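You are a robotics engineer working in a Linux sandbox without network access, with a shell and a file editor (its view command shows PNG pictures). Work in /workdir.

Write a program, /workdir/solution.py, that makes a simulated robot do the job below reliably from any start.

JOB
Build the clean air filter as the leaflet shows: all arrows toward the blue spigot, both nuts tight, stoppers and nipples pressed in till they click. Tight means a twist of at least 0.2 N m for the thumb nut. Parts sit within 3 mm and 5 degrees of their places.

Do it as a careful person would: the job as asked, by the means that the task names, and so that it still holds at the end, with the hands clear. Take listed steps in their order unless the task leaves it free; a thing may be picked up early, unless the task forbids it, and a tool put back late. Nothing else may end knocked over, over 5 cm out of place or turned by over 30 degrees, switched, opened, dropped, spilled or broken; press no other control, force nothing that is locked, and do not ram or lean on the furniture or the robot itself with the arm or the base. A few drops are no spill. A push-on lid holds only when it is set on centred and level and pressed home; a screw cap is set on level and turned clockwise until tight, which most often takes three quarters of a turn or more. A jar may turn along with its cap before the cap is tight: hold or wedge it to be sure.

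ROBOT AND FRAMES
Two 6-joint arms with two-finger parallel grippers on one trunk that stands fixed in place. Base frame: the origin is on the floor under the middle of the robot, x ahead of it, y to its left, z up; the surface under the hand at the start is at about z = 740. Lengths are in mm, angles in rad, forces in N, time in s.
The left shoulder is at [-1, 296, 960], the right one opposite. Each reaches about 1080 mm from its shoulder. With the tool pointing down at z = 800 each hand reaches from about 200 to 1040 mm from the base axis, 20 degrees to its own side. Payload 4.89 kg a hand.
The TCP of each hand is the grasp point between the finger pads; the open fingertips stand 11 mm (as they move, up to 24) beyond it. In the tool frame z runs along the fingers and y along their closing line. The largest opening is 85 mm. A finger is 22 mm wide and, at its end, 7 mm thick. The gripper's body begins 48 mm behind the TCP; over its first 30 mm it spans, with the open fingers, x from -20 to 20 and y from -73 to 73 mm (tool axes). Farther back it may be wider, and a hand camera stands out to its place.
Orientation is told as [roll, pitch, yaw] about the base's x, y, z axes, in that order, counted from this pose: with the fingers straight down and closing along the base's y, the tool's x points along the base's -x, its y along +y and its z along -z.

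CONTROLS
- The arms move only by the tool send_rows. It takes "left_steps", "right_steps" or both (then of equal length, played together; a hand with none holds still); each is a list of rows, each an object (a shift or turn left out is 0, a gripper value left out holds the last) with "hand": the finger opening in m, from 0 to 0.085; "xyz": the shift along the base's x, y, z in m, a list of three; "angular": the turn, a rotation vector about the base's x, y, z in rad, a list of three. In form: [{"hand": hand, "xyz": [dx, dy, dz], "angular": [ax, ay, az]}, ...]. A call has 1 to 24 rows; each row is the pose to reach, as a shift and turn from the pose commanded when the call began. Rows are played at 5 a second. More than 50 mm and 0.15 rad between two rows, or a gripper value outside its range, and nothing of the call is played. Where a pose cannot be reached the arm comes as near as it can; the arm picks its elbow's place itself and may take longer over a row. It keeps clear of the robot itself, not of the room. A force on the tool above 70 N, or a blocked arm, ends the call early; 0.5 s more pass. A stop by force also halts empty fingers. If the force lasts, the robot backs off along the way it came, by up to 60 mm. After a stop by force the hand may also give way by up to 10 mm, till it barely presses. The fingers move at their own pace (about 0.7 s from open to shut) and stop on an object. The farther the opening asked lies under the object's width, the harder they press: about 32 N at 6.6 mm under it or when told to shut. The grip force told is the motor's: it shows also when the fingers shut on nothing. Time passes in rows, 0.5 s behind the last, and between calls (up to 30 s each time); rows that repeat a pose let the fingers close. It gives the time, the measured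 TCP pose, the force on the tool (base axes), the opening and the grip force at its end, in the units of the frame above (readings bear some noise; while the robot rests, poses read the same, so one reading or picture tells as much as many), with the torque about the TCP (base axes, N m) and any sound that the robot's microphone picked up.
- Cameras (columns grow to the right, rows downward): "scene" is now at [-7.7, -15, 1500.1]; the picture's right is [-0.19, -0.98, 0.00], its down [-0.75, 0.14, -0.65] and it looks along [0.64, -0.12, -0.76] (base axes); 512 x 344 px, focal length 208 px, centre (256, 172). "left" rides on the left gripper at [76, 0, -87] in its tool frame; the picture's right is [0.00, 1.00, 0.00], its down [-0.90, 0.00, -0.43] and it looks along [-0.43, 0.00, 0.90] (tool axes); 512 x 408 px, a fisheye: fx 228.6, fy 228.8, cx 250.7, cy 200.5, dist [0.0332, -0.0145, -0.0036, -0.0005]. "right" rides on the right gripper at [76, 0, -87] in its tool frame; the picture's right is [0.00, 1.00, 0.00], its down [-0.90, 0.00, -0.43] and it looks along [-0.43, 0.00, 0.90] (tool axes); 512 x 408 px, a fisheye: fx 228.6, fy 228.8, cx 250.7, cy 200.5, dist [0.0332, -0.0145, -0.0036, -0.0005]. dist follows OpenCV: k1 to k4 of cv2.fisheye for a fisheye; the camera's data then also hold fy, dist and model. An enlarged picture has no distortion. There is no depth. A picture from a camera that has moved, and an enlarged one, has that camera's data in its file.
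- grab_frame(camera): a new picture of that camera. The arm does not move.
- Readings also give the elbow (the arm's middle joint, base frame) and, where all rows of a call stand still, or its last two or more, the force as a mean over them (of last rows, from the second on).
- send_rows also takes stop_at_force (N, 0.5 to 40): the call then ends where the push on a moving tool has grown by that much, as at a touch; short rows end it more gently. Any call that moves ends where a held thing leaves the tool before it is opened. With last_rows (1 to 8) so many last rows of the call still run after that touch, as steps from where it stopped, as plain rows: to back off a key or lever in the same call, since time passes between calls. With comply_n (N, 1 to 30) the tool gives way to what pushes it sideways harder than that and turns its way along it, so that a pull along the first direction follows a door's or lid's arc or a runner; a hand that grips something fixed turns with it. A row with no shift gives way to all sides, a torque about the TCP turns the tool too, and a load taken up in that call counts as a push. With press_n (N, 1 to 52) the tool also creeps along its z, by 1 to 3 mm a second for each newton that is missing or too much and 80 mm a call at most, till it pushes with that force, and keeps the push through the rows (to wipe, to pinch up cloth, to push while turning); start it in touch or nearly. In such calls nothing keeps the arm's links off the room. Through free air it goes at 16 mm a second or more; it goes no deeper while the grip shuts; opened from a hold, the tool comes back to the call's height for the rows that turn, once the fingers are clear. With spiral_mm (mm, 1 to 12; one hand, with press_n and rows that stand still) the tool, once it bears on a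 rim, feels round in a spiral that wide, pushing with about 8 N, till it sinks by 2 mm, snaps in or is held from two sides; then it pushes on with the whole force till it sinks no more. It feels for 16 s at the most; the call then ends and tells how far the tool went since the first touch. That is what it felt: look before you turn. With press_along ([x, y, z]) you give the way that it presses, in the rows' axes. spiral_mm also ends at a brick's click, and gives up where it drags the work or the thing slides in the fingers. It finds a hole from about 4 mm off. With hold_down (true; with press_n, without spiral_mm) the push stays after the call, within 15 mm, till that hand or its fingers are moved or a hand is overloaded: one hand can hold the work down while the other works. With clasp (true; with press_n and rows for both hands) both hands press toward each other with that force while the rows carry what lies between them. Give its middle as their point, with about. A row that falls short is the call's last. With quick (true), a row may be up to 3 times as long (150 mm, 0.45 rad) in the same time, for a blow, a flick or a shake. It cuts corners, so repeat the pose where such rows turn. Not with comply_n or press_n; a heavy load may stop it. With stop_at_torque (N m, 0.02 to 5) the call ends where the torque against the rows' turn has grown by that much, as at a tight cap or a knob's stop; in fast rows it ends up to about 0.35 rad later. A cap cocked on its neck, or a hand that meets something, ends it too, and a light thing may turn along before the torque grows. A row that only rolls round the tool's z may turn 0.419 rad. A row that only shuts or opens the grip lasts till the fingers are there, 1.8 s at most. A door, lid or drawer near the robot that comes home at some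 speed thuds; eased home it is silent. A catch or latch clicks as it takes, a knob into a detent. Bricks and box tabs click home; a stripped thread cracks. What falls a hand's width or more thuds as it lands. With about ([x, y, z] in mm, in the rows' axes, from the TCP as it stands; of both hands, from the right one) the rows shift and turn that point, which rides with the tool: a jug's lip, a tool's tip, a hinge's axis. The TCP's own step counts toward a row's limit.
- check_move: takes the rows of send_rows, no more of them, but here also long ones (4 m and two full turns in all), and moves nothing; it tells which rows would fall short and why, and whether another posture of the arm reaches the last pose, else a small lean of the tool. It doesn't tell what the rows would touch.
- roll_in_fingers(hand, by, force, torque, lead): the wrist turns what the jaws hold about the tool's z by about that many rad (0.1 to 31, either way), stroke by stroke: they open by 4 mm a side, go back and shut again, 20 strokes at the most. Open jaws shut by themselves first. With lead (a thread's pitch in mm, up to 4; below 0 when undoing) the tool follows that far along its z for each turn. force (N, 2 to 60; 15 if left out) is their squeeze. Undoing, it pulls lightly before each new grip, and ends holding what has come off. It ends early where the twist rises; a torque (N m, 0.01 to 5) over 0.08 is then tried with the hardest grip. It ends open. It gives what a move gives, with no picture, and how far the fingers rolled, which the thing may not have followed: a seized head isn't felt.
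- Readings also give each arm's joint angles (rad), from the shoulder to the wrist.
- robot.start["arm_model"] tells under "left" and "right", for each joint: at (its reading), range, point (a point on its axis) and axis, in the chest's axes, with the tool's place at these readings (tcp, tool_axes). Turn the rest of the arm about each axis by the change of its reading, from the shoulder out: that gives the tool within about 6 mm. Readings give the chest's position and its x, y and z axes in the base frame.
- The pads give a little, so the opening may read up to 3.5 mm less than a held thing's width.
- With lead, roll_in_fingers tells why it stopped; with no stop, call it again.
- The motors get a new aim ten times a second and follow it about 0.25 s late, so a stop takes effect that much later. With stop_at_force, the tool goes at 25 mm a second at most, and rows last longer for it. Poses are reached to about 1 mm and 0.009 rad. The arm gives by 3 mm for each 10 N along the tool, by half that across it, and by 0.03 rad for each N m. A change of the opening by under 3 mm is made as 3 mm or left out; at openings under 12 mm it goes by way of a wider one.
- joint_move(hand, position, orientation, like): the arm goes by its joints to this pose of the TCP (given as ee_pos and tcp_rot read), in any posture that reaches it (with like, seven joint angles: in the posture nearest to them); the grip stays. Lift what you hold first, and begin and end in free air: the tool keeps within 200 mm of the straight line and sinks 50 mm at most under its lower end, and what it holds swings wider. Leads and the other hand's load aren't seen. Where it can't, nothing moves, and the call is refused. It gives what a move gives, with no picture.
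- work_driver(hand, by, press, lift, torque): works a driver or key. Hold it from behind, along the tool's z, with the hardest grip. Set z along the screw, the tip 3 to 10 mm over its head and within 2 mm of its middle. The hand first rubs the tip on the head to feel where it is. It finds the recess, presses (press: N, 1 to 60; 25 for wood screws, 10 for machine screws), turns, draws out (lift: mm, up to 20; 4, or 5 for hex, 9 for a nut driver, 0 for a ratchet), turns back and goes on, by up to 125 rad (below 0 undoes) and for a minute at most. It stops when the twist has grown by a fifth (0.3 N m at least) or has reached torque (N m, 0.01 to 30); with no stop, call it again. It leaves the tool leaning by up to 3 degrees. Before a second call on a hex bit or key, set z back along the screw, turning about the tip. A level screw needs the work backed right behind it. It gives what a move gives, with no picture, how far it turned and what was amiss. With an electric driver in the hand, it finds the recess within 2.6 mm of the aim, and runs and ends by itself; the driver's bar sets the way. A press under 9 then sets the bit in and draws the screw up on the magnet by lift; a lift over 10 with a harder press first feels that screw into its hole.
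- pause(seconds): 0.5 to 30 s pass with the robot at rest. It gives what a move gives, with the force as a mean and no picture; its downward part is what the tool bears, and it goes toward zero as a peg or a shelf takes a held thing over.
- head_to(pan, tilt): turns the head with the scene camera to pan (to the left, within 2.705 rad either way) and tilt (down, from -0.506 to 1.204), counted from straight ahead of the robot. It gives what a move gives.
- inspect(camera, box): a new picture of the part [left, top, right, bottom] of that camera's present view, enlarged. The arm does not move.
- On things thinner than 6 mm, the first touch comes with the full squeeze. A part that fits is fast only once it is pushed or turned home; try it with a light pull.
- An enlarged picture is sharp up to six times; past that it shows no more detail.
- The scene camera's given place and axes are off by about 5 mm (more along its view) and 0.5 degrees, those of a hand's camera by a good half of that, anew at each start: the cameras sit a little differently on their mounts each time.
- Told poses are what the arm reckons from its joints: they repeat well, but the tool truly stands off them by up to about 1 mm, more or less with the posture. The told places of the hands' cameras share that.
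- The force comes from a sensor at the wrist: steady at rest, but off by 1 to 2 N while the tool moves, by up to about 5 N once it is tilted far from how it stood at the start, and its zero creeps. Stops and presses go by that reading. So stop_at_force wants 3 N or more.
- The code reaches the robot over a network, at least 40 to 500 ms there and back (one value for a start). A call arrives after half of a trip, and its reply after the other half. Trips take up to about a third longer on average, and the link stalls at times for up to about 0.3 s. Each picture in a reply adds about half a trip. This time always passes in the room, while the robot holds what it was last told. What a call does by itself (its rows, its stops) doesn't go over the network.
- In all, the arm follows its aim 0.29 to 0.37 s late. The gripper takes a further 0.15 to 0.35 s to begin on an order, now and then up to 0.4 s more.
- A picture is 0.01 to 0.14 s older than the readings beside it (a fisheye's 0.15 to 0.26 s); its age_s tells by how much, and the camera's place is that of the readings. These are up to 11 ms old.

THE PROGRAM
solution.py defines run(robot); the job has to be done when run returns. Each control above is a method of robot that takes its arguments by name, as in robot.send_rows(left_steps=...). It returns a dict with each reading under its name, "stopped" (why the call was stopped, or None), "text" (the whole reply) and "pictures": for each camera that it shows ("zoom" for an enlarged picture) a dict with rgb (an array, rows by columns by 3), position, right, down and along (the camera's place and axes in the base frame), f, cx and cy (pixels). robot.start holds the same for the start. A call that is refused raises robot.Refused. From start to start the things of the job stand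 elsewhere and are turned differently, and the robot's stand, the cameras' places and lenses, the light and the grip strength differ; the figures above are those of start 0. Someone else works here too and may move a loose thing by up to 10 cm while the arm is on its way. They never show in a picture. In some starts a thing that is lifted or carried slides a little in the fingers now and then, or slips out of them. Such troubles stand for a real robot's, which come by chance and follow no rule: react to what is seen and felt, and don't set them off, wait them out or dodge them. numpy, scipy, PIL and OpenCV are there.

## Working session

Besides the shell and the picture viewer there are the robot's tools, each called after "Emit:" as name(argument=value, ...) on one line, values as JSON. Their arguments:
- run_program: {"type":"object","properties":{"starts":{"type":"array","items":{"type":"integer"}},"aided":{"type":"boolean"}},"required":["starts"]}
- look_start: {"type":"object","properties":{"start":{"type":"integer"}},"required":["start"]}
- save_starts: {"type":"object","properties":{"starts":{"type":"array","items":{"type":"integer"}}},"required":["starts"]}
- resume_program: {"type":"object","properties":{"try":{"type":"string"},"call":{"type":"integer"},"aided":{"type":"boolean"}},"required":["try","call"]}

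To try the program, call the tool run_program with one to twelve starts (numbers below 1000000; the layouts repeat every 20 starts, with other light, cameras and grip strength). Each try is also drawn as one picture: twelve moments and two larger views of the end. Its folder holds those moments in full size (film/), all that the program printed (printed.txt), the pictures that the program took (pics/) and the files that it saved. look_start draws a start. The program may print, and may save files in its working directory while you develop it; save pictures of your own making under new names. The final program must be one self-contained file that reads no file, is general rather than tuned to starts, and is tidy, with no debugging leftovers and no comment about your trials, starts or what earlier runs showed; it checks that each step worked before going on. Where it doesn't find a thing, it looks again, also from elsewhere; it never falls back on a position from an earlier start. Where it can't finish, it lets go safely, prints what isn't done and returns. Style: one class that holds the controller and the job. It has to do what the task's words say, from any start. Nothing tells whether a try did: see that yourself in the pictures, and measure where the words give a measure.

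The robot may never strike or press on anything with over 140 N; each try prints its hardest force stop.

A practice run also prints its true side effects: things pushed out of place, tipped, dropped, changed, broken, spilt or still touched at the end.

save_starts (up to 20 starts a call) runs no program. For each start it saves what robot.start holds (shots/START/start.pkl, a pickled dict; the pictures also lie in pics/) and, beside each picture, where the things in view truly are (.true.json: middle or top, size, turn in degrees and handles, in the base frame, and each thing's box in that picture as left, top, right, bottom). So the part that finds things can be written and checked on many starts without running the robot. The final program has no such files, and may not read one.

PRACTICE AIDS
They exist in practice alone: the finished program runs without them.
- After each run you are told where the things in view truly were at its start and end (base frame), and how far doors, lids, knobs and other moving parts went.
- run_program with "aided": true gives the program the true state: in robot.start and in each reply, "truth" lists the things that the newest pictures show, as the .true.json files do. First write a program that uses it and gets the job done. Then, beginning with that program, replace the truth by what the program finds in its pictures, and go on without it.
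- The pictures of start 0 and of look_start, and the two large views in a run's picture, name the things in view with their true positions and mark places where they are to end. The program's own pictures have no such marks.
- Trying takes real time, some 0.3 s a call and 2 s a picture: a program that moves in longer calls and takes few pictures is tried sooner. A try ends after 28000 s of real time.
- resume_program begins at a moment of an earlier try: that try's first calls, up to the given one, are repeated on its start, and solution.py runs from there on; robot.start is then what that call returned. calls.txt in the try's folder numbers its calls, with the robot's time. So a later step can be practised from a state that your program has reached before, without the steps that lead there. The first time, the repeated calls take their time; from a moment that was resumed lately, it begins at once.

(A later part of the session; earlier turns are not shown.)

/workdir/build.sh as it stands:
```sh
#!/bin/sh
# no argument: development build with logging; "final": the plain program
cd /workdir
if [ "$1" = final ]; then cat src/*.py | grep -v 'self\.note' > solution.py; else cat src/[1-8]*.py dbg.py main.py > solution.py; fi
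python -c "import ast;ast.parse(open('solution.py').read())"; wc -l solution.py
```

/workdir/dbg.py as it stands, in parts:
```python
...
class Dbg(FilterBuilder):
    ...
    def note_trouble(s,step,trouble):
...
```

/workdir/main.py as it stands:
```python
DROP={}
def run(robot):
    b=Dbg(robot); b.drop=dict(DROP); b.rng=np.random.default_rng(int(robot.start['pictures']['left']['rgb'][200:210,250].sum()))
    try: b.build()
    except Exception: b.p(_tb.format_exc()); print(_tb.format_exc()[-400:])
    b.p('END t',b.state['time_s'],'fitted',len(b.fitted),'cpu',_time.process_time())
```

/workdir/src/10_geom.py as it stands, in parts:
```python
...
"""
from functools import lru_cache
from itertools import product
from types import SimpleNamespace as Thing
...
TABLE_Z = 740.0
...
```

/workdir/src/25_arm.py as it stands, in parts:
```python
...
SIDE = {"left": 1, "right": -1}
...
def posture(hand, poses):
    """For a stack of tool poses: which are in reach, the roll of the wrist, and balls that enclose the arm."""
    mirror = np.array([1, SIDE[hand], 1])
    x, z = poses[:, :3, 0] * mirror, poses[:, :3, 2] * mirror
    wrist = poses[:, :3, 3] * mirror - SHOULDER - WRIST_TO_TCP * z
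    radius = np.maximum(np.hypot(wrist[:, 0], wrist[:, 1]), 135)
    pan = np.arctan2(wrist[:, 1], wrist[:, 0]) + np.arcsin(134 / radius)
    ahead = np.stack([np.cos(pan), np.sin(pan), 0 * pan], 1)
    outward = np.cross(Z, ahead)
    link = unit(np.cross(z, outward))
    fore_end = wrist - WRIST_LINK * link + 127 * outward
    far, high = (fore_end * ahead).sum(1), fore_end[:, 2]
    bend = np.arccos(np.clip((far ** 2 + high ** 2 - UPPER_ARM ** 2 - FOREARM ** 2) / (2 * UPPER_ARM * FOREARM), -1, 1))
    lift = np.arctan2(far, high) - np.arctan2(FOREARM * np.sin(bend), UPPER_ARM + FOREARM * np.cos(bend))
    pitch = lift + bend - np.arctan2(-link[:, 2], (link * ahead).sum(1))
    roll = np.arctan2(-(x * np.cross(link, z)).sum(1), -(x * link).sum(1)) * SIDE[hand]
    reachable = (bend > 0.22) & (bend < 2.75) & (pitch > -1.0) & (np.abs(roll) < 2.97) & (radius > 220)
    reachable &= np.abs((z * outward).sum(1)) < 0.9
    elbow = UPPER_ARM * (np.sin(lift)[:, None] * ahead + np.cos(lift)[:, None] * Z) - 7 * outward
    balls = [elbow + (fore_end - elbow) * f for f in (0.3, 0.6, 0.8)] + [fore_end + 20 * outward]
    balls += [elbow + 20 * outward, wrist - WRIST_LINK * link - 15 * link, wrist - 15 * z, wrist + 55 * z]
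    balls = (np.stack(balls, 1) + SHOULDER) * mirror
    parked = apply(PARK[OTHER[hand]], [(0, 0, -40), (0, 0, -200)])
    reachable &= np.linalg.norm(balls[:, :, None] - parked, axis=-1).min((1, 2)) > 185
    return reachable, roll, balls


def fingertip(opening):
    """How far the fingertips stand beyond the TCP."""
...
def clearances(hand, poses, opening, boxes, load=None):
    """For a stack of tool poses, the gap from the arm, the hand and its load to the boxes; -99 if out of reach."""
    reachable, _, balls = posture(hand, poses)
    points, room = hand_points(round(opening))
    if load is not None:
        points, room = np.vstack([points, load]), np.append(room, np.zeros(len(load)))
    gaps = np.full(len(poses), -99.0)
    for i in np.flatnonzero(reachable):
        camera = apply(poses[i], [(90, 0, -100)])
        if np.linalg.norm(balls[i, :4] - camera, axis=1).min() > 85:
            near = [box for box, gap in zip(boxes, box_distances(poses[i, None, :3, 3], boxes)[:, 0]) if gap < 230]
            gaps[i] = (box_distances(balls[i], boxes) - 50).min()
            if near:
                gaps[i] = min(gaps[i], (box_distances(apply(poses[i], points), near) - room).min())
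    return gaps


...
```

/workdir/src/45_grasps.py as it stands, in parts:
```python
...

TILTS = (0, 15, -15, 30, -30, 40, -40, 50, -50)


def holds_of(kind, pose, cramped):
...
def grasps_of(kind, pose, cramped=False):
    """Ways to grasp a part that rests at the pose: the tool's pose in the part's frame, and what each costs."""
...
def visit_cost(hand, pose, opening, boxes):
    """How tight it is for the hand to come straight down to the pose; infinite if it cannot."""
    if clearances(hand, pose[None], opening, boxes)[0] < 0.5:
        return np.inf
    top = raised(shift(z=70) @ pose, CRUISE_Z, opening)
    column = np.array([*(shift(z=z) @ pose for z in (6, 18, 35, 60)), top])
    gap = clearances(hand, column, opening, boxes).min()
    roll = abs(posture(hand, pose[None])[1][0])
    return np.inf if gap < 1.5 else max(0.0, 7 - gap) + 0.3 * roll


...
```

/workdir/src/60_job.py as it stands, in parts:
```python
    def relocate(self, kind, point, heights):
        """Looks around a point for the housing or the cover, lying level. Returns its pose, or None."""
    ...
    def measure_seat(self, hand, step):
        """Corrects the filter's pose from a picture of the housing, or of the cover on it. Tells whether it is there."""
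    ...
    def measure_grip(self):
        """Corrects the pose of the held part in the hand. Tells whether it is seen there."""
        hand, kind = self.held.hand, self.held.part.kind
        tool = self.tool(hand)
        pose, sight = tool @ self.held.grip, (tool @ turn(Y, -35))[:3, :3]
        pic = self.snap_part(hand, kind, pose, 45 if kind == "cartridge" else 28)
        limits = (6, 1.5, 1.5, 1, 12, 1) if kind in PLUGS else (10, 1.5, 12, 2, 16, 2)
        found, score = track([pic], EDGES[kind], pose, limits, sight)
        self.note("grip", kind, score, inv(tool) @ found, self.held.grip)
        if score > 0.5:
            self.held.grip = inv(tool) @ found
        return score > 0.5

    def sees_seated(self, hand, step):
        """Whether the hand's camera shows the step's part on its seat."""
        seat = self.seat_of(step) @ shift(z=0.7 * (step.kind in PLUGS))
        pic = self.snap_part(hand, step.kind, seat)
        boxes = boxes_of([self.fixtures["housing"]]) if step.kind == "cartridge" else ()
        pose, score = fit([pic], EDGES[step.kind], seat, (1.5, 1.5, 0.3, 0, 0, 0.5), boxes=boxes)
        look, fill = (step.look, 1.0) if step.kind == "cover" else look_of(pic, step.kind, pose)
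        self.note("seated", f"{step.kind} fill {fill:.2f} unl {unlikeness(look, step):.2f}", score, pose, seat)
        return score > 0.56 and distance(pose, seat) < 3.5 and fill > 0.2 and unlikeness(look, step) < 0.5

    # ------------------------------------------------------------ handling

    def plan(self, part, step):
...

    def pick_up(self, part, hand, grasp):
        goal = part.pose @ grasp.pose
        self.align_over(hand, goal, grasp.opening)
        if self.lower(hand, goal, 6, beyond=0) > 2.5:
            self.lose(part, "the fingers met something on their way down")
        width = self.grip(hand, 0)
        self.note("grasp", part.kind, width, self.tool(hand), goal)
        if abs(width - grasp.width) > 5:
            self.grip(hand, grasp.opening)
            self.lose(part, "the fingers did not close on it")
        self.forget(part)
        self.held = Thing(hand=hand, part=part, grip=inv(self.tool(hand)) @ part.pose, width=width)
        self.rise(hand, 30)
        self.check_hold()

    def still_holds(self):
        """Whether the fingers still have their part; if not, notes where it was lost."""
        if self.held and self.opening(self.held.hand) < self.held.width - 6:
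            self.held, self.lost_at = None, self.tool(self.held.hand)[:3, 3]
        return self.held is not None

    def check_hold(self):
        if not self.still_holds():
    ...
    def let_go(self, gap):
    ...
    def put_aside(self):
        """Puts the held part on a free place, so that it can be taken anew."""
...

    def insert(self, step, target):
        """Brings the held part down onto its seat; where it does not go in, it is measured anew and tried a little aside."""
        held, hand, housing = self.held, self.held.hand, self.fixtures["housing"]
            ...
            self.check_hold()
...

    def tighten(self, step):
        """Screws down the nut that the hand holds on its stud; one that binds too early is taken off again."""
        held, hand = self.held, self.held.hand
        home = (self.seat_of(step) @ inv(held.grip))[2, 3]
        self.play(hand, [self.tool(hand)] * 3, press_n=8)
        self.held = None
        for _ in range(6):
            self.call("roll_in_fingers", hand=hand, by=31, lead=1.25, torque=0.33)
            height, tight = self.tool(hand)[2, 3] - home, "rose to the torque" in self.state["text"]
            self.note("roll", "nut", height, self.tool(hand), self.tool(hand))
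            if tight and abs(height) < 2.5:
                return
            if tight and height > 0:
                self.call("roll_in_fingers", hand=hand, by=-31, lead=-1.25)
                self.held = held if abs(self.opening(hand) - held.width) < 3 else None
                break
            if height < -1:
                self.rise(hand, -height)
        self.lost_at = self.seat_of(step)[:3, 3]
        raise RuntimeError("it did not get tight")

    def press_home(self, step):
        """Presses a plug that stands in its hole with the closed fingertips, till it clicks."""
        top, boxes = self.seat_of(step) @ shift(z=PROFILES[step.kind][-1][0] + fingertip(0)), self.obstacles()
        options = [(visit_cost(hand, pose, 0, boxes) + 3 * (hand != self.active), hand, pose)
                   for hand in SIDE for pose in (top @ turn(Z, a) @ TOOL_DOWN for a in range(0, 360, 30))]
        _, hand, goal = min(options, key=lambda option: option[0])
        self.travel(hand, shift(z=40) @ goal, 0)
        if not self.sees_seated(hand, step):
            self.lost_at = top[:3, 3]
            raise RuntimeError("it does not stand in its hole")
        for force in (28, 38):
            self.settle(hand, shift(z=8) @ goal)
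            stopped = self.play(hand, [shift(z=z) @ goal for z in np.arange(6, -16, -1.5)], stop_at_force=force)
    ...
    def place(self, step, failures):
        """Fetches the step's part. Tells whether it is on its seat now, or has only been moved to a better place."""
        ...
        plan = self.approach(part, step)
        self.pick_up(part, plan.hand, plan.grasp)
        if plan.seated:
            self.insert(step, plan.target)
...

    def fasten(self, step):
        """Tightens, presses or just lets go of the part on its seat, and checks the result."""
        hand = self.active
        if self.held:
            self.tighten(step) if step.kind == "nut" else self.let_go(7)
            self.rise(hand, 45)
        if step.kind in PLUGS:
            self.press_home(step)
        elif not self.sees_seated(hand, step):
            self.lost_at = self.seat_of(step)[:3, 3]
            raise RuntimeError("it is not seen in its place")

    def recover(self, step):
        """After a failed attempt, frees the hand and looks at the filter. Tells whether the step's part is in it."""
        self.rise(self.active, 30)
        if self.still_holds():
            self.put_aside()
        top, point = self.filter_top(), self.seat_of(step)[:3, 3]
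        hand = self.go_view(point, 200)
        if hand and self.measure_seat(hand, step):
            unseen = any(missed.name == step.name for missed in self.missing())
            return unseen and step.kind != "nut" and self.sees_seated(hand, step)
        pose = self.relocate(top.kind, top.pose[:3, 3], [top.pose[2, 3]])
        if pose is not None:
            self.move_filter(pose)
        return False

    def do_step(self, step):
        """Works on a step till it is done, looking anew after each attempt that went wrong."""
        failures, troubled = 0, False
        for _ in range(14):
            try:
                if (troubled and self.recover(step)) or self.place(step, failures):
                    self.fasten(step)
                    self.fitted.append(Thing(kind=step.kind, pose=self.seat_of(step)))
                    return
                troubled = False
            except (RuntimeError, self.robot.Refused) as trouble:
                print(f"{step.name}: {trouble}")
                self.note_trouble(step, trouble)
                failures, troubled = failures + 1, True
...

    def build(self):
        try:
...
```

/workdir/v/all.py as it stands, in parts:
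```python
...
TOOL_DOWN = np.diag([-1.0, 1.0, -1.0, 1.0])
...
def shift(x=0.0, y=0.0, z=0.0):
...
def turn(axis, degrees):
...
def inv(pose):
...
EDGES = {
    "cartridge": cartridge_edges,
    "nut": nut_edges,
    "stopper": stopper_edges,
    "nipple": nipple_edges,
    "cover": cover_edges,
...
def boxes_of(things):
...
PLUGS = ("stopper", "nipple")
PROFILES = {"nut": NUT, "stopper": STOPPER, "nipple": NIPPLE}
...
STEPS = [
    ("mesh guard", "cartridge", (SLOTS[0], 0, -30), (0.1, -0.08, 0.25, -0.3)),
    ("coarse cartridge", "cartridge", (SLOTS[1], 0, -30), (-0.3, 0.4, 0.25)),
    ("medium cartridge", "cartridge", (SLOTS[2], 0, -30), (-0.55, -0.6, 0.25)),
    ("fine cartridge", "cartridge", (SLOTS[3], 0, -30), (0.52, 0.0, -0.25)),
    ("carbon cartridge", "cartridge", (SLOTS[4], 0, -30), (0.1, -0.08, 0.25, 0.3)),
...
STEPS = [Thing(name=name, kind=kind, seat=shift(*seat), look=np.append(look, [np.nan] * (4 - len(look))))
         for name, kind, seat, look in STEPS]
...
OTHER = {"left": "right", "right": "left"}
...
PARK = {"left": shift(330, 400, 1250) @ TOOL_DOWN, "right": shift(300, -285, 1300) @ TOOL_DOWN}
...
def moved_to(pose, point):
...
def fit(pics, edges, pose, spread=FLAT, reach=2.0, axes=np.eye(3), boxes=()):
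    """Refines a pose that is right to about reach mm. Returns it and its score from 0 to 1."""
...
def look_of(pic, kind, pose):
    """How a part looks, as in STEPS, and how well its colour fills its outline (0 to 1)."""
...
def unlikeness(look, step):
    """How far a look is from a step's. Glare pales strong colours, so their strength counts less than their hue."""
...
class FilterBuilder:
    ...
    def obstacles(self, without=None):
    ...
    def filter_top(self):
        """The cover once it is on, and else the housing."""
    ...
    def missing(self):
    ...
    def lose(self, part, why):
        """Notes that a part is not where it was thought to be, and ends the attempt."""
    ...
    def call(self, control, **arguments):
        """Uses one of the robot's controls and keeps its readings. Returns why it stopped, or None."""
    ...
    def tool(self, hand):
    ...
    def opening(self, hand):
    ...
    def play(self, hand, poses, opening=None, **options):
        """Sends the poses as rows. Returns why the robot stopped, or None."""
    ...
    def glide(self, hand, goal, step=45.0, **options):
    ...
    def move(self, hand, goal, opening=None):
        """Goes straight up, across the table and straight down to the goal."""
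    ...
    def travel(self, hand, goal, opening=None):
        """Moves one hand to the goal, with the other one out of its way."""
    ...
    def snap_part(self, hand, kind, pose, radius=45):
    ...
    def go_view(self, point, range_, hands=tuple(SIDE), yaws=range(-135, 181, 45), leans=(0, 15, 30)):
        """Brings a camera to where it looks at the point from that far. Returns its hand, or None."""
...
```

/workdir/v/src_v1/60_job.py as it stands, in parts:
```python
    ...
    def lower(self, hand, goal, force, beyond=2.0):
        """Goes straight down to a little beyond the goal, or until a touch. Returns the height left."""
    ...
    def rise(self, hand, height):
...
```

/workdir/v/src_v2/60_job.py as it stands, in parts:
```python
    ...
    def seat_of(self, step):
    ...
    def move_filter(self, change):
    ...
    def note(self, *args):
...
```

```bash
cd /workdir && python3 - <<'E'
f='src/25_arm.py'; s=open(f).read()
s=s.replace('''"""For a stack of tool poses: which are in reach, the roll of the wrist, and balls that enclose the arm."""''','''"""For a stack of tool poses: how far they are within the arm's limits, the wrist's roll, and balls around the arm."""''')
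s=s.replace('''    reachable = (bend > 0.22) & (bend < 2.75) & (pitch > -1.0) & (np.abs(roll) < 2.97) & (radius > 220)
    reachable &= np.abs((z * outward).sum(1)) < 0.9
''','')
s=s.replace('''    reachable &= np.linalg.norm(balls[:, :, None] - parked, axis=-1).min((1, 2)) > 185
    return reachable, roll, balls''','''    apart = np.linalg.norm(balls[:, :, None] - parked, axis=-1).min((1, 2))
    leeway = [bend - 0.22, 2.75 - bend, pitch + 1, 2.97 - np.abs(roll), 0.9 - np.abs((z * outward).sum(1)),
              radius / 220 - 1, apart / 185 - 1]
    return np.min(leeway, 0), roll, balls''')
s=s.replace("    reachable, _, balls = posture(hand, poses)","    leeway, _, balls = posture(hand, poses)").replace("np.flatnonzero(reachable)","np.flatnonzero(leeway > 0)")
open(f,'w').write(s)
f='src/45_grasps.py'; s=open(f).read()
s=s.replace('''    roll = abs(posture(hand, pose[None])[1][0])
    return np.inf if gap < 1.5 else max(0.0, 7 - gap) + 0.3 * roll''','''    leeway, rolls, _ = posture(hand, column)
    return np.inf if gap < 1.5 or leeway.min() < 0.035 else max(0.0, 7 - gap) + 0.3 * abs(rolls[0])''')
open(f,'w').write(s)

f='src/60_job.py'; s=open(f).read()
s=s.replace("limits = (6, 1.5, 1.5, 1, 12, 1) if","limits = (6, 4.5, 1.5, 1, 12, 1) if")
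a=s.index("    def sees_seated"); b=s.index("    # ------------------------------------------------------------ handling")
s=s[:a]+'''    def seen_on_seat(self, hand, step, heights=(0,)):
        """The pose of the step's part if the hand's camera shows it at one of these heights over its seat, or None."""
        kind, seat = step.kind, self.seat_of(step) @ shift(z=0.7 * (step.kind in PLUGS))
        pic = self.snap_part(hand, kind, seat)
        boxes = boxes_of([self.fixtures["housing"]]) if kind == "cartridge" else ()
        pose, score = max((fit([pic], EDGES[kind], shift(z=z) @ seat, (1.5, 1.5, 0.3, 0, 0, 0.5), boxes=boxes) for z in heights),
                          key=lambda f: f[1])
        look, fill = (step.look, 1.0) if kind == "cover" else look_of(pic, kind, pose)
        self.note("seated", f"{kind} fill {fill:.2f} unl {unlikeness(look, step):.2f}", score, pose, seat)
        centred, alike = np.linalg.norm((pose - seat)[:2, 3]) < 3.5, unlikeness(look, step) < 0.5
        return pose if score > 0.54 and centred and alike and (fill > 0.2 or kind == "nipple") else None

'''+s[b:]
s=s.replace('''        self.held = Thing(hand=hand, part=part, grip=inv(self.tool(hand)) @ part.pose, width=width)
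        self.rise(hand, 30)
        self.check_hold()
''','''        self.held = Thing(hand=hand, part=part, grip=inv(self.tool(hand)) @ part.pose, width=width)

    def lift(self):
        """Lifts the part just grasped, unless something holds it back."""
        hand, part = self.held.hand, self.held.part
        top = shift(z=30) @ self.tool(hand)
        if all(self.glide(hand, top, 10, stop_at_force=12 if part.kind == "cover" else 6) for _ in range(3)):
            self.let_go(14)
            self.lose(part, "it is stuck")
        self.check_hold()
''')
s=s.replace("    def pick_up(self, part, hand, grasp):\n","    def take(self, part, hand, grasp):\n        \"\"\"Closes the hand that hovers over a part on it.\"\"\"\n")
s=s.replace("        self.pick_up(part, plan.hand, plan.grasp)\n","        self.take(part, plan.hand, plan.grasp)\n        self.lift()\n")
a=s.index("    def tighten"); b=s.index("    def press_home")
s=s[:a]+'''    def tighten(self, step):
        """Screws down the nut that the hand holds on its stud; one that binds at once is taken off again."""
        held, hand = self.held, self.held.hand
        home = (self.seat_of(step) @ NUT_GRASP.pose)[2, 3]
        self.play(hand, [self.tool(hand)] * 3, press_n=8)
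        self.held, self.lost_at = None, self.seat_of(step)[:3, 3]
        for _ in range(6):
            self.call("roll_in_fingers", hand=hand, by=31, lead=1.25, torque=0.33)
            height, tight = self.tool(hand)[2, 3] - home, "rose to the torque" in self.state["text"]
            self.note("roll", "nut", height, self.tool(hand), self.tool(hand))
            if tight and height < 5:
                return
            if tight:
                self.call("roll_in_fingers", hand=hand, by=-31, lead=-1.25)
                self.held = held if abs(self.opening(hand) - held.width) < 3 else None
                break
            if height < -1:
                self.rise(hand, -height)
        raise RuntimeError("it did not get tight")

    def best_visit(self, pose, opening):
        """The hand and the turn about the upright with which it is best to come down to a tool pose."""
        boxes = self.obstacles()
        return min(product(SIDE, (pose @ turn(Z, a) for a in range(0, 360, 30))),
                   key=lambda visit: visit_cost(*visit, opening, boxes) + 3 * (visit[0] != self.active))

    def regain(self, pose):
        """Takes hold of a nut that is on its stud already."""
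        hand, goal = self.best_visit(pose @ NUT_GRASP.pose, NUT_GRASP.opening)
        self.travel(hand, shift(z=40) @ goal, NUT_GRASP.opening)
        self.take(Thing(kind="nut", pose=goal @ inv(NUT_GRASP.pose), look=STEPS[9].look, score=1.0), hand, NUT_GRASP)

'''+s[b:]
a=s.index("        top, boxes = self.seat_of(step) @ shift(z=PROFILES"); b=s.index("        for force in (28, 38):")
s=s[:a]+'''        hand, goal = self.best_visit(self.seat_of(step) @ shift(z=PROFILES[step.kind][-1][0] + fingertip(0)) @ TOOL_DOWN, 0)
        self.travel(hand, shift(z=40) @ goal, 0)
        self.check_seated(hand, step)
'''+s[b:]
open(f,'w').write(s)
E
sed -n '/def press_home/,$p' src/60_job.py | head -20; python3 - <<'E'
import sys; sys.path.insert(0,'/workdir')
from dev import *
for g in grasps_of('nut',shift(500,0,740))[:3]: print(g.pose,g.width,g.opening,g.cost)
E
```

```text
    def press_home(self, step):
        """Presses a plug that stands in its hole with the closed fingertips, till it clicks."""
        hand, goal = self.best_visit(self.seat_of(step) @ shift(z=PROFILES[step.kind][-1][0] + fingertip(0)) @ TOOL_DOWN, 0)
        self.travel(hand, shift(z=40) @ goal, 0)
        self.check_seated(hand, step)
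        for force in (28, 38):
            self.settle(hand, shift(z=8) @ goal)
            stopped = self.play(hand, [shift(z=z) @ goal for z in np.arange(6, -16, -1.5)], stop_at_force=force)
            clicked, height = "snap" in self.state["text"], self.tool(hand)[2, 3] - goal[2, 3]
            self.note("press", step.kind, clicked, self.tool(hand), goal)
            self.rise(hand, 20)
            if clicked:
                return
        if not stopped or abs(height) > 1:
            raise RuntimeError("it did not click")

    def place(self, step, failures):
        """Fetches the step's part. Tells whether it is on its seat now, or has only been moved to a better place."""
        if self.lost_at is not None or not self.parts_for(step):
            self.survey(step)
[[-1.   0.   0.   0. ]
 [ 0.   1.   0.   0. ]
 [ 0.   0.  -1.  28.5]
 [ 0.   0.   0.   1. ]] 26 40 0.0
[[-1.   0.   0.   0. ]
 [ 0.   1.   0.   0. ]
 [ 0.   0.  -1.  28.5]
 [ 0.   0.   0.   1. ]] 26 33 2.0
[[ 1.   0.   0.   0. ]
 [ 0.  -1.   0.   0. ]
 [ 0.   0.  -1.  28.5]
 [ 0.   0.   0.   1. ]] 26 40 0.0
```

```bash
cd /workdir && python3 - <<'E'
f='src/60_job.py'; s=open(f).read()
s=s.replace('''    # ------------------------------------------------------------ handling
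''','''    def check_seated(self, hand, step):
        if self.seen_on_seat(hand, step) is None:
            self.lost_at = self.seat_of(step)[:3, 3]
            raise RuntimeError("it is not seen in its place")

    # ------------------------------------------------------------ handling
''')
s=s.replace('''    def insert(self, step, target):''','''    def free_hand(self):
        """Gets rid of what the hand holds: on a free place if there is a way to one, and else on what lies below."""
        hand = self.active
        for _ in range(3):
            self.rise(hand, 30)
            if not self.still_holds():
                return
            with suppress(RuntimeError, self.robot.Refused):
                self.put_aside()
        if self.still_holds():
            self.lower(hand, moved_to(self.tool(hand), [*self.tool(hand)[:2, 3], TABLE_Z]), 4, beyond=0)
            self.let_go(14)
            self.lost_at = self.tool(hand)[:3, 3]
            self.rise(hand, 60)

    def insert(self, step, target):''')
a=s.index("    def fasten"); b=s.index("    def build")
s=s[:a]+'''    def fasten(self, step):
        """Tightens, presses or just lets go of the part on its seat, and checks the result."""
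        hand = self.active
        if self.held:
            if step.kind == "nut":
                self.tighten(step)
            else:
                self.let_go(7)
            self.rise(hand, 45)
        if step.kind in PLUGS:
            self.press_home(step)
        else:
            self.check_seated(hand, step)

    def recover(self, step, hopeful):
        """After a failed attempt, frees the hand and looks at the filter. Tells whether the part can be fastened."""
        self.free_hand()
        hand = self.go_view(self.seat_of(step)[:3, 3], 200)
        if not (hand and self.measure_seat(hand, step)):
            top = self.filter_top()
            if (pose := self.relocate(top.kind, top.pose[:3, 3], [top.pose[2, 3]])) is not None:
                self.move_filter(pose)
        elif hopeful and any(missed.name == step.name for missed in self.missing()):
            pose = self.seen_on_seat(hand, step, (0, 3, 6, 9) if step.kind == "nut" else (0,))
            if pose is not None and step.kind == "nut":
                self.regain(pose)
            return pose is not None
        return False

    def do_step(self, step):
        """Works on a step till it is done, looking anew after each attempt that went wrong."""
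        failures, troubled = 0, False
        for _ in range(14):
            try:
                if (troubled and self.recover(step, failures % 5 > 0)) or self.place(step, failures):
                    self.fasten(step)
                    self.fitted.append(Thing(kind=step.kind, pose=self.seat_of(step)))
                    self.lost_at = None
                    return
                troubled = False
            except (RuntimeError, self.robot.Refused) as trouble:
                print(f"{step.name}: {trouble}")
                self.note_trouble(step, trouble)
                failures, troubled = failures + 1, True
        raise RuntimeError(f"gave up on the {step.name}")

    def withdraw(self):
        """Puts down what is still held and takes both hands away."""
        for hand in (self.active, OTHER[self.active]):
            try:
                if self.held:
                    self.free_hand()
                self.move(hand, PARK[hand], 85)
            except (RuntimeError, self.robot.Refused) as trouble:
                print(trouble)
                self.rise(hand, 60)

'''+s[b:]
s=s.replace('''self.take(Thing(kind="nut", pose=goal @ inv(NUT_GRASP.pose), look=STEPS[9].look, score=1.0), hand, NUT_GRASP)''','''self.take(Thing(kind="nut", pose=goal @ inv(NUT_GRASP.pose), look=step.look, score=1.0), hand, NUT_GRASP)''')
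s=s.replace("def regain(self, pose):","def regain(self, step, pose):").replace("self.regain(pose)","self.regain(step, pose)")
open(f,'w').write(s)
f='src/45_grasps.py'; s=open(f).read()
s=s.replace("TILTS = (0, 15, -15, 30, -30, 40, -40, 50, -50)\n","TILTS = (0, 15, -15, 30, -30, 40, -40, 50, -50)\nNUT_GRASP = Thing(pose=shift(z=28.5) @ TOOL_DOWN, width=26, opening=40)\n")
open(f,'w').write(s)
f='src/10_geom.py'; s=open(f).read()
s=s.replace("from functools import lru_cache\n","from contextlib import suppress\nfrom functools import lru_cache\n")
open(f,'w').write(s)
E
cat t5.py; (time python3 t5.py) 2>&1 | tail -24; grep -c . runs/013_start204/log.txt; grep "seated" runs/013_*/log.txt | awk '{print $6,$11}' | sort | awk '{k=$1; if(!(k in m)||$2<m[k])m[k]=$2} END{for(k in m)print k,m[k]}'
```

```text
from dev import *
import sys
TAB={0:(750,-135),1:(752,-78),2:(750,-129),3:(700,-80),4:(801,-82),5:(752,-130),6:(750,-80),7:(748,-76),8:(802,-132),9:(751,-185),10:(708,-79),11:(652,-180),12:(653,-178),13:(651,-176),14:(751,-76),15:(798,-77),16:(751,-79),17:(752,-131),18:(802,-80),19:(750,-79)}
LF={0:(122,48,-2),1:(94,-99,3),2:(105,-52,2),3:(111,48,-7),5:(95,73,2),7:(94,86,2),8:(100,43,-6),9:(92,-8,-5),10:(110,43,0),12:(132,-18,0),13:(102,-81,6),15:(114,39,-2),16:(106,55,-6),19:(107,18,-1)}
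NAME={'housing cover':'cover','blanking stopper':'stopper'}
def mkscene(things,part,act):
    boxes=boxes_of(things); tab=[t for t in things if t.kind=='table'][0].pose
    room=boxes_of(t for t in things if t.kind in('table','leaflet'))+placed_boxes(tab,[(-350,350,-500,500,0,108)])
    return Thing(boxes=boxes,room=room,active=act,spots=free_spots(tab,boxes,part[:3,3]))
def lean(T): return np.degrees(np.arccos(min(1,-T[2,2])))
def pdesc(pl,pose): 
    a,b=pose@pl.grasp.pose,pl.target@pl.grasp.pose
    return f"{'' if pl.seated else 'R'}w{pl.grasp.width:.0f}{pl.hand[0]}{lean(a):.0f}>{lean(b):.0f}{'' if lean(b)<10 else 'hi' if b[2,0]>0 else 'lo'}/{pl.cost:.0f}"
if __name__=='__main__':
  for s in map(int,sys.argv[1:]):
    tab=shift(*TAB[s],740); lf=LF.get(s,(125,0,0))
    things=[Thing(kind='table',pose=tab),Thing(kind='leaflet',pose=tab@shift(lf[0],lf[1],4)@turn(Z,lf[2])@turn(Y,29)),Thing(kind='block',pose=tab@shift(-157,0,16)@turn(Z,90))]
    if s==12: things[-1].pose=shift(494,-201,756)@turn(Z,-86.3)
    loose=[]; nip=['red nipple','blue nipple']
    for t in truth(s):
        n=NAME.get(t['name'],t['name']); T=shift(*t['centre'])@turn(Z,t['yaw'])
        if n=='filter housing': H=shift(z=25)@T; things.append(Thing(kind='housing',pose=H)); continue
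        if n=='pressure nipple': n=nip.pop()
        k=[x.kind for x in STEPS if x.name==n][0]
        T={'cartridge':T,'cover':shift(z=-7)@T,'nut':shift(z=-7)@T,'stopper':T@turn(Z,180)@turn(Y,90)@shift(z=-3),'nipple':T@turn(Y,90)@shift(z=-10.5)}[k]
        loose.append(Thing(kind=k,pose=T,name=n))
    act='left'; out=[]; t0=time.time()
    for st in STEPS:
        c=[p for p in loose if p.name==st.name]; seat=H@st.seat
        if c:
            p=c[0]; loose=[q for q in loose if q is not p]; pose=p.pose; d=[]
            for _ in range(3):
                pl=plan_for(p.kind,pose,seat,mkscene(things+loose,pose,act))
                if not pl: d.append(f'NONE{pose[:2,3].round()}'); break
                d.append(pdesc(pl,pose)); act=pl.hand; pose=pl.target
                if pl.seated: break
            if len(d)>1 or not pl or pl.cost>6: out.append(st.name[:3]+':'+'+'.join(d))
        things.append(Thing(kind=st.kind,pose=seat))
    print(s,' '.join(out),f'{time.time()-t0:.0f}s',flush=True)

real	0m0.475s
user	0m0.592s
sys	0m0.048s
164
nut 0.68
cartridge 0.78
nipple 0.47
stopper 0.71
cover 0.77
```

```bash
cd /workdir && (python3 t5.py 0 1 2 3 4 5 6 7 8 9 > v/o1.txt 2>&1 & python3 t5.py 10 11 12 13 14 15 16 17 18 19 > v/o2.txt 2>&1; wait); cat v/o1.txt v/o2.txt; ./build.sh; python3 -c "import solution"
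```

```text
0 med:Rw55r15>15hi/7+w16r0>0/2 sto:w16r40>50hi/10 sto:w16r40>50lo/12 sto:w16r40>50hi/10 red:Rw16r0>0/0+w16r40>50hi/11 blu:w16r40>50hi/10 8s
1 saf:Rw55r30>30hi/8+w16r0>0/2 flo:w16l15>15hi/7 sto:Rw16r0>0/2+w16r40>50hi/11 sto:w16r40>50hi/11 sto:w16r40>50hi/11 red:Rw37r0>0/6+w16r30>60hi/12 blu:Rw16l0>0/2+w16l40>50hi/10 7s
2 med:w16r30>30lo/8 saf:w16r40>40lo/9 sto:w16r40>50lo/12 sto:w16r40>50hi/10 sto:Rw16r0>0/0+w16r40>50hi/11 red:Rw16r0>0/1+w16r40>50hi/11 blu:w16r40>50hi/10 7s
3 mes:w16r30>30lo/9 sto:Rw16l0>0/0+w16l40>50hi/10 sto:Rw16l0>0/0+w16l40>50hi/11 sto:w16r30>60hi/12 red:Rw16r0>0/1+w16r40>50hi/10 blu:w16r40>50hi/10 8s
4 mes:Rw55r15>15lo/7+w16r15>15lo/5 car:Rw16r30>30hi/5+w16r15>15hi/4 sto:Rw16r0>0/2+w16r40>50hi/11 sto:w16r30>60lo/13 sto:Rw16r0>0/0+w16r40>50hi/10 red:w16r40>50hi/10 blu:w16r40>50hi/10 7s
5 mes:w16r15>15lo/6 med:w16r30>30hi/8 flo:Rw16l0>0/2+w16r0>0/4 sto:Rw16r0>0/1+w16r40>50hi/10 sto:Rw16r0>0/0+w16r40>50hi/11 sto:Rw16r25>25lo/5+w16r40>50hi/11 red:w16r40>50hi/11 blu:Rw16r0>0/1+w16r40>50hi/11 8s
6 mes:Rw55r30>30lo/10+w16r15>15lo/5 sto:w16r40>50lo/12 sto:w16r40>50hi/10 sto:Rw16r0>0/0+w16r40>50hi/11 red:Rw16r25>25lo/5+w16r40>50hi/11 blu:w16r40>50hi/11 8s
7 saf:Rw16r0>0/0+w16r0>0/2 sto:w16l40>50hi/10 sto:w16l40>50hi/10 sto:w16r40>50hi/12 red:w16r40>50hi/10 blu:Rw37r30>30lo/12+w16r40>50hi/11 5s
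8 med:Rw16r30>30lo/6+w16r0>0/2 saf:Rw55r30>30lo/8+w16r0>0/2 sto:Rw16r0>0/2+w16r40>50lo/12 sto:Rw16r0>0/1+w16r40>50lo/12 sto:w16r40>50hi/10 red:Rw37r0>0/5+w16r40>50lo/12 blu:w16r40>50hi/10 9s
9 med:w16r40>40hi/9 sto:w16r40>50hi/11 sto:w16r40>50hi/10 sto:Rw16r0>0/1+w16r40>50hi/11 red:w16r40>50hi/10 blu:Rw16r0>0/0+w16r40>50hi/11 6s
10 sto:w16r30>60hi/11 sto:w16r40>50hi/10 sto:Rw16r25>25lo/5+w16r40>50hi/10 red:Rw16r0>0/1+w16r40>50hi/10 blu:w16r40>50hi/11 7s
11 car:w16r30>30lo/8 sto:w16r30>60hi/11 sto:w16r40>50hi/10 sto:w16r40>50hi/11 red:w16r40>50hi/10 blu:Rw16r20>20hi/3+w16r40>50hi/11 7s
12 mes:w16r15>15lo/9 sto:w16l40>50hi/11 sto:Rw16l20>20lo/5+w16l30>60hi/11 sto:w16l40>50hi/10 red:Rw19l30>30lo/9+w16r40>50hi/12 blu:w16r30>60hi/11 15s
13 mes:Rw55r15>15lo/7+w16r0>0/3 sto:w16r40>50hi/11 sto:w16r40>50hi/10 sto:w16r30>60hi/11 red:Rw16r0>0/0+w16r40>50hi/11 blu:w16r40>50hi/10 6s
14 car:Rw16r40>40lo/8+w16r0>0/2 sto:w16r40>50hi/10 sto:w16l30>60hi/13 sto:Rw16r0>0/2+w16r40>50hi/11 red:w16r40>50lo/12 blu:w16r40>50hi/10 5s
15 coa:Rw55l30>30lo/9+w16r15>15hi/5 sto:w16r30>60hi/11 sto:Rw16r25>25lo/5+w16r40>50hi/11 sto:Rw16l0>0/2+w16l40>50hi/11 red:w16l30>60hi/11 blu:Rw16l25>25hi/5+w16l40>50hi/11 6s
16 mes:w16r15>15hi/7 thu:Rw26l15>15lo/4+w26l0>0/1 sto:w16l40>50hi/10 sto:Rw16l20>20lo/3+w16l40>50hi/10 sto:w16l40>50hi/10 red:Rw19l25>25lo/10+w16r40>50hi/12 blu:Rw37r15>15hi/10+w16r30>60hi/12 58s
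17 sto:w16r40>50hi/10 sto:w16r40>50hi/10 sto:w16r40>50lo/12 red:w16r40>50hi/11 blu:Rw16r0>0/0+w16r40>50hi/11 4s
18 saf:Rw55r30>30lo/10+w16r0>0/2 flo:Rw16l0>0/2+w16r0>0/4 sto:Rw16r15>15lo/4+w16r40>50hi/10 sto:w16r40>50hi/10 sto:w16r40>50hi/10 red:w16l30>60hi/13 blu:w16l50>40hi/11 5s
19 med:w16r15>15lo/6 car:w16r30>30lo/8 sto:Rw16r0>0/0+w16r40>50hi/10 sto:Rw16r0>0/0+w16r40>50hi/11 sto:Rw16r20>20lo/3+w16r40>50hi/11 red:Rw37r0>0/5+w16r40>50hi/11 blu:w16r30>60hi/12 8s
1793 solution.py
```

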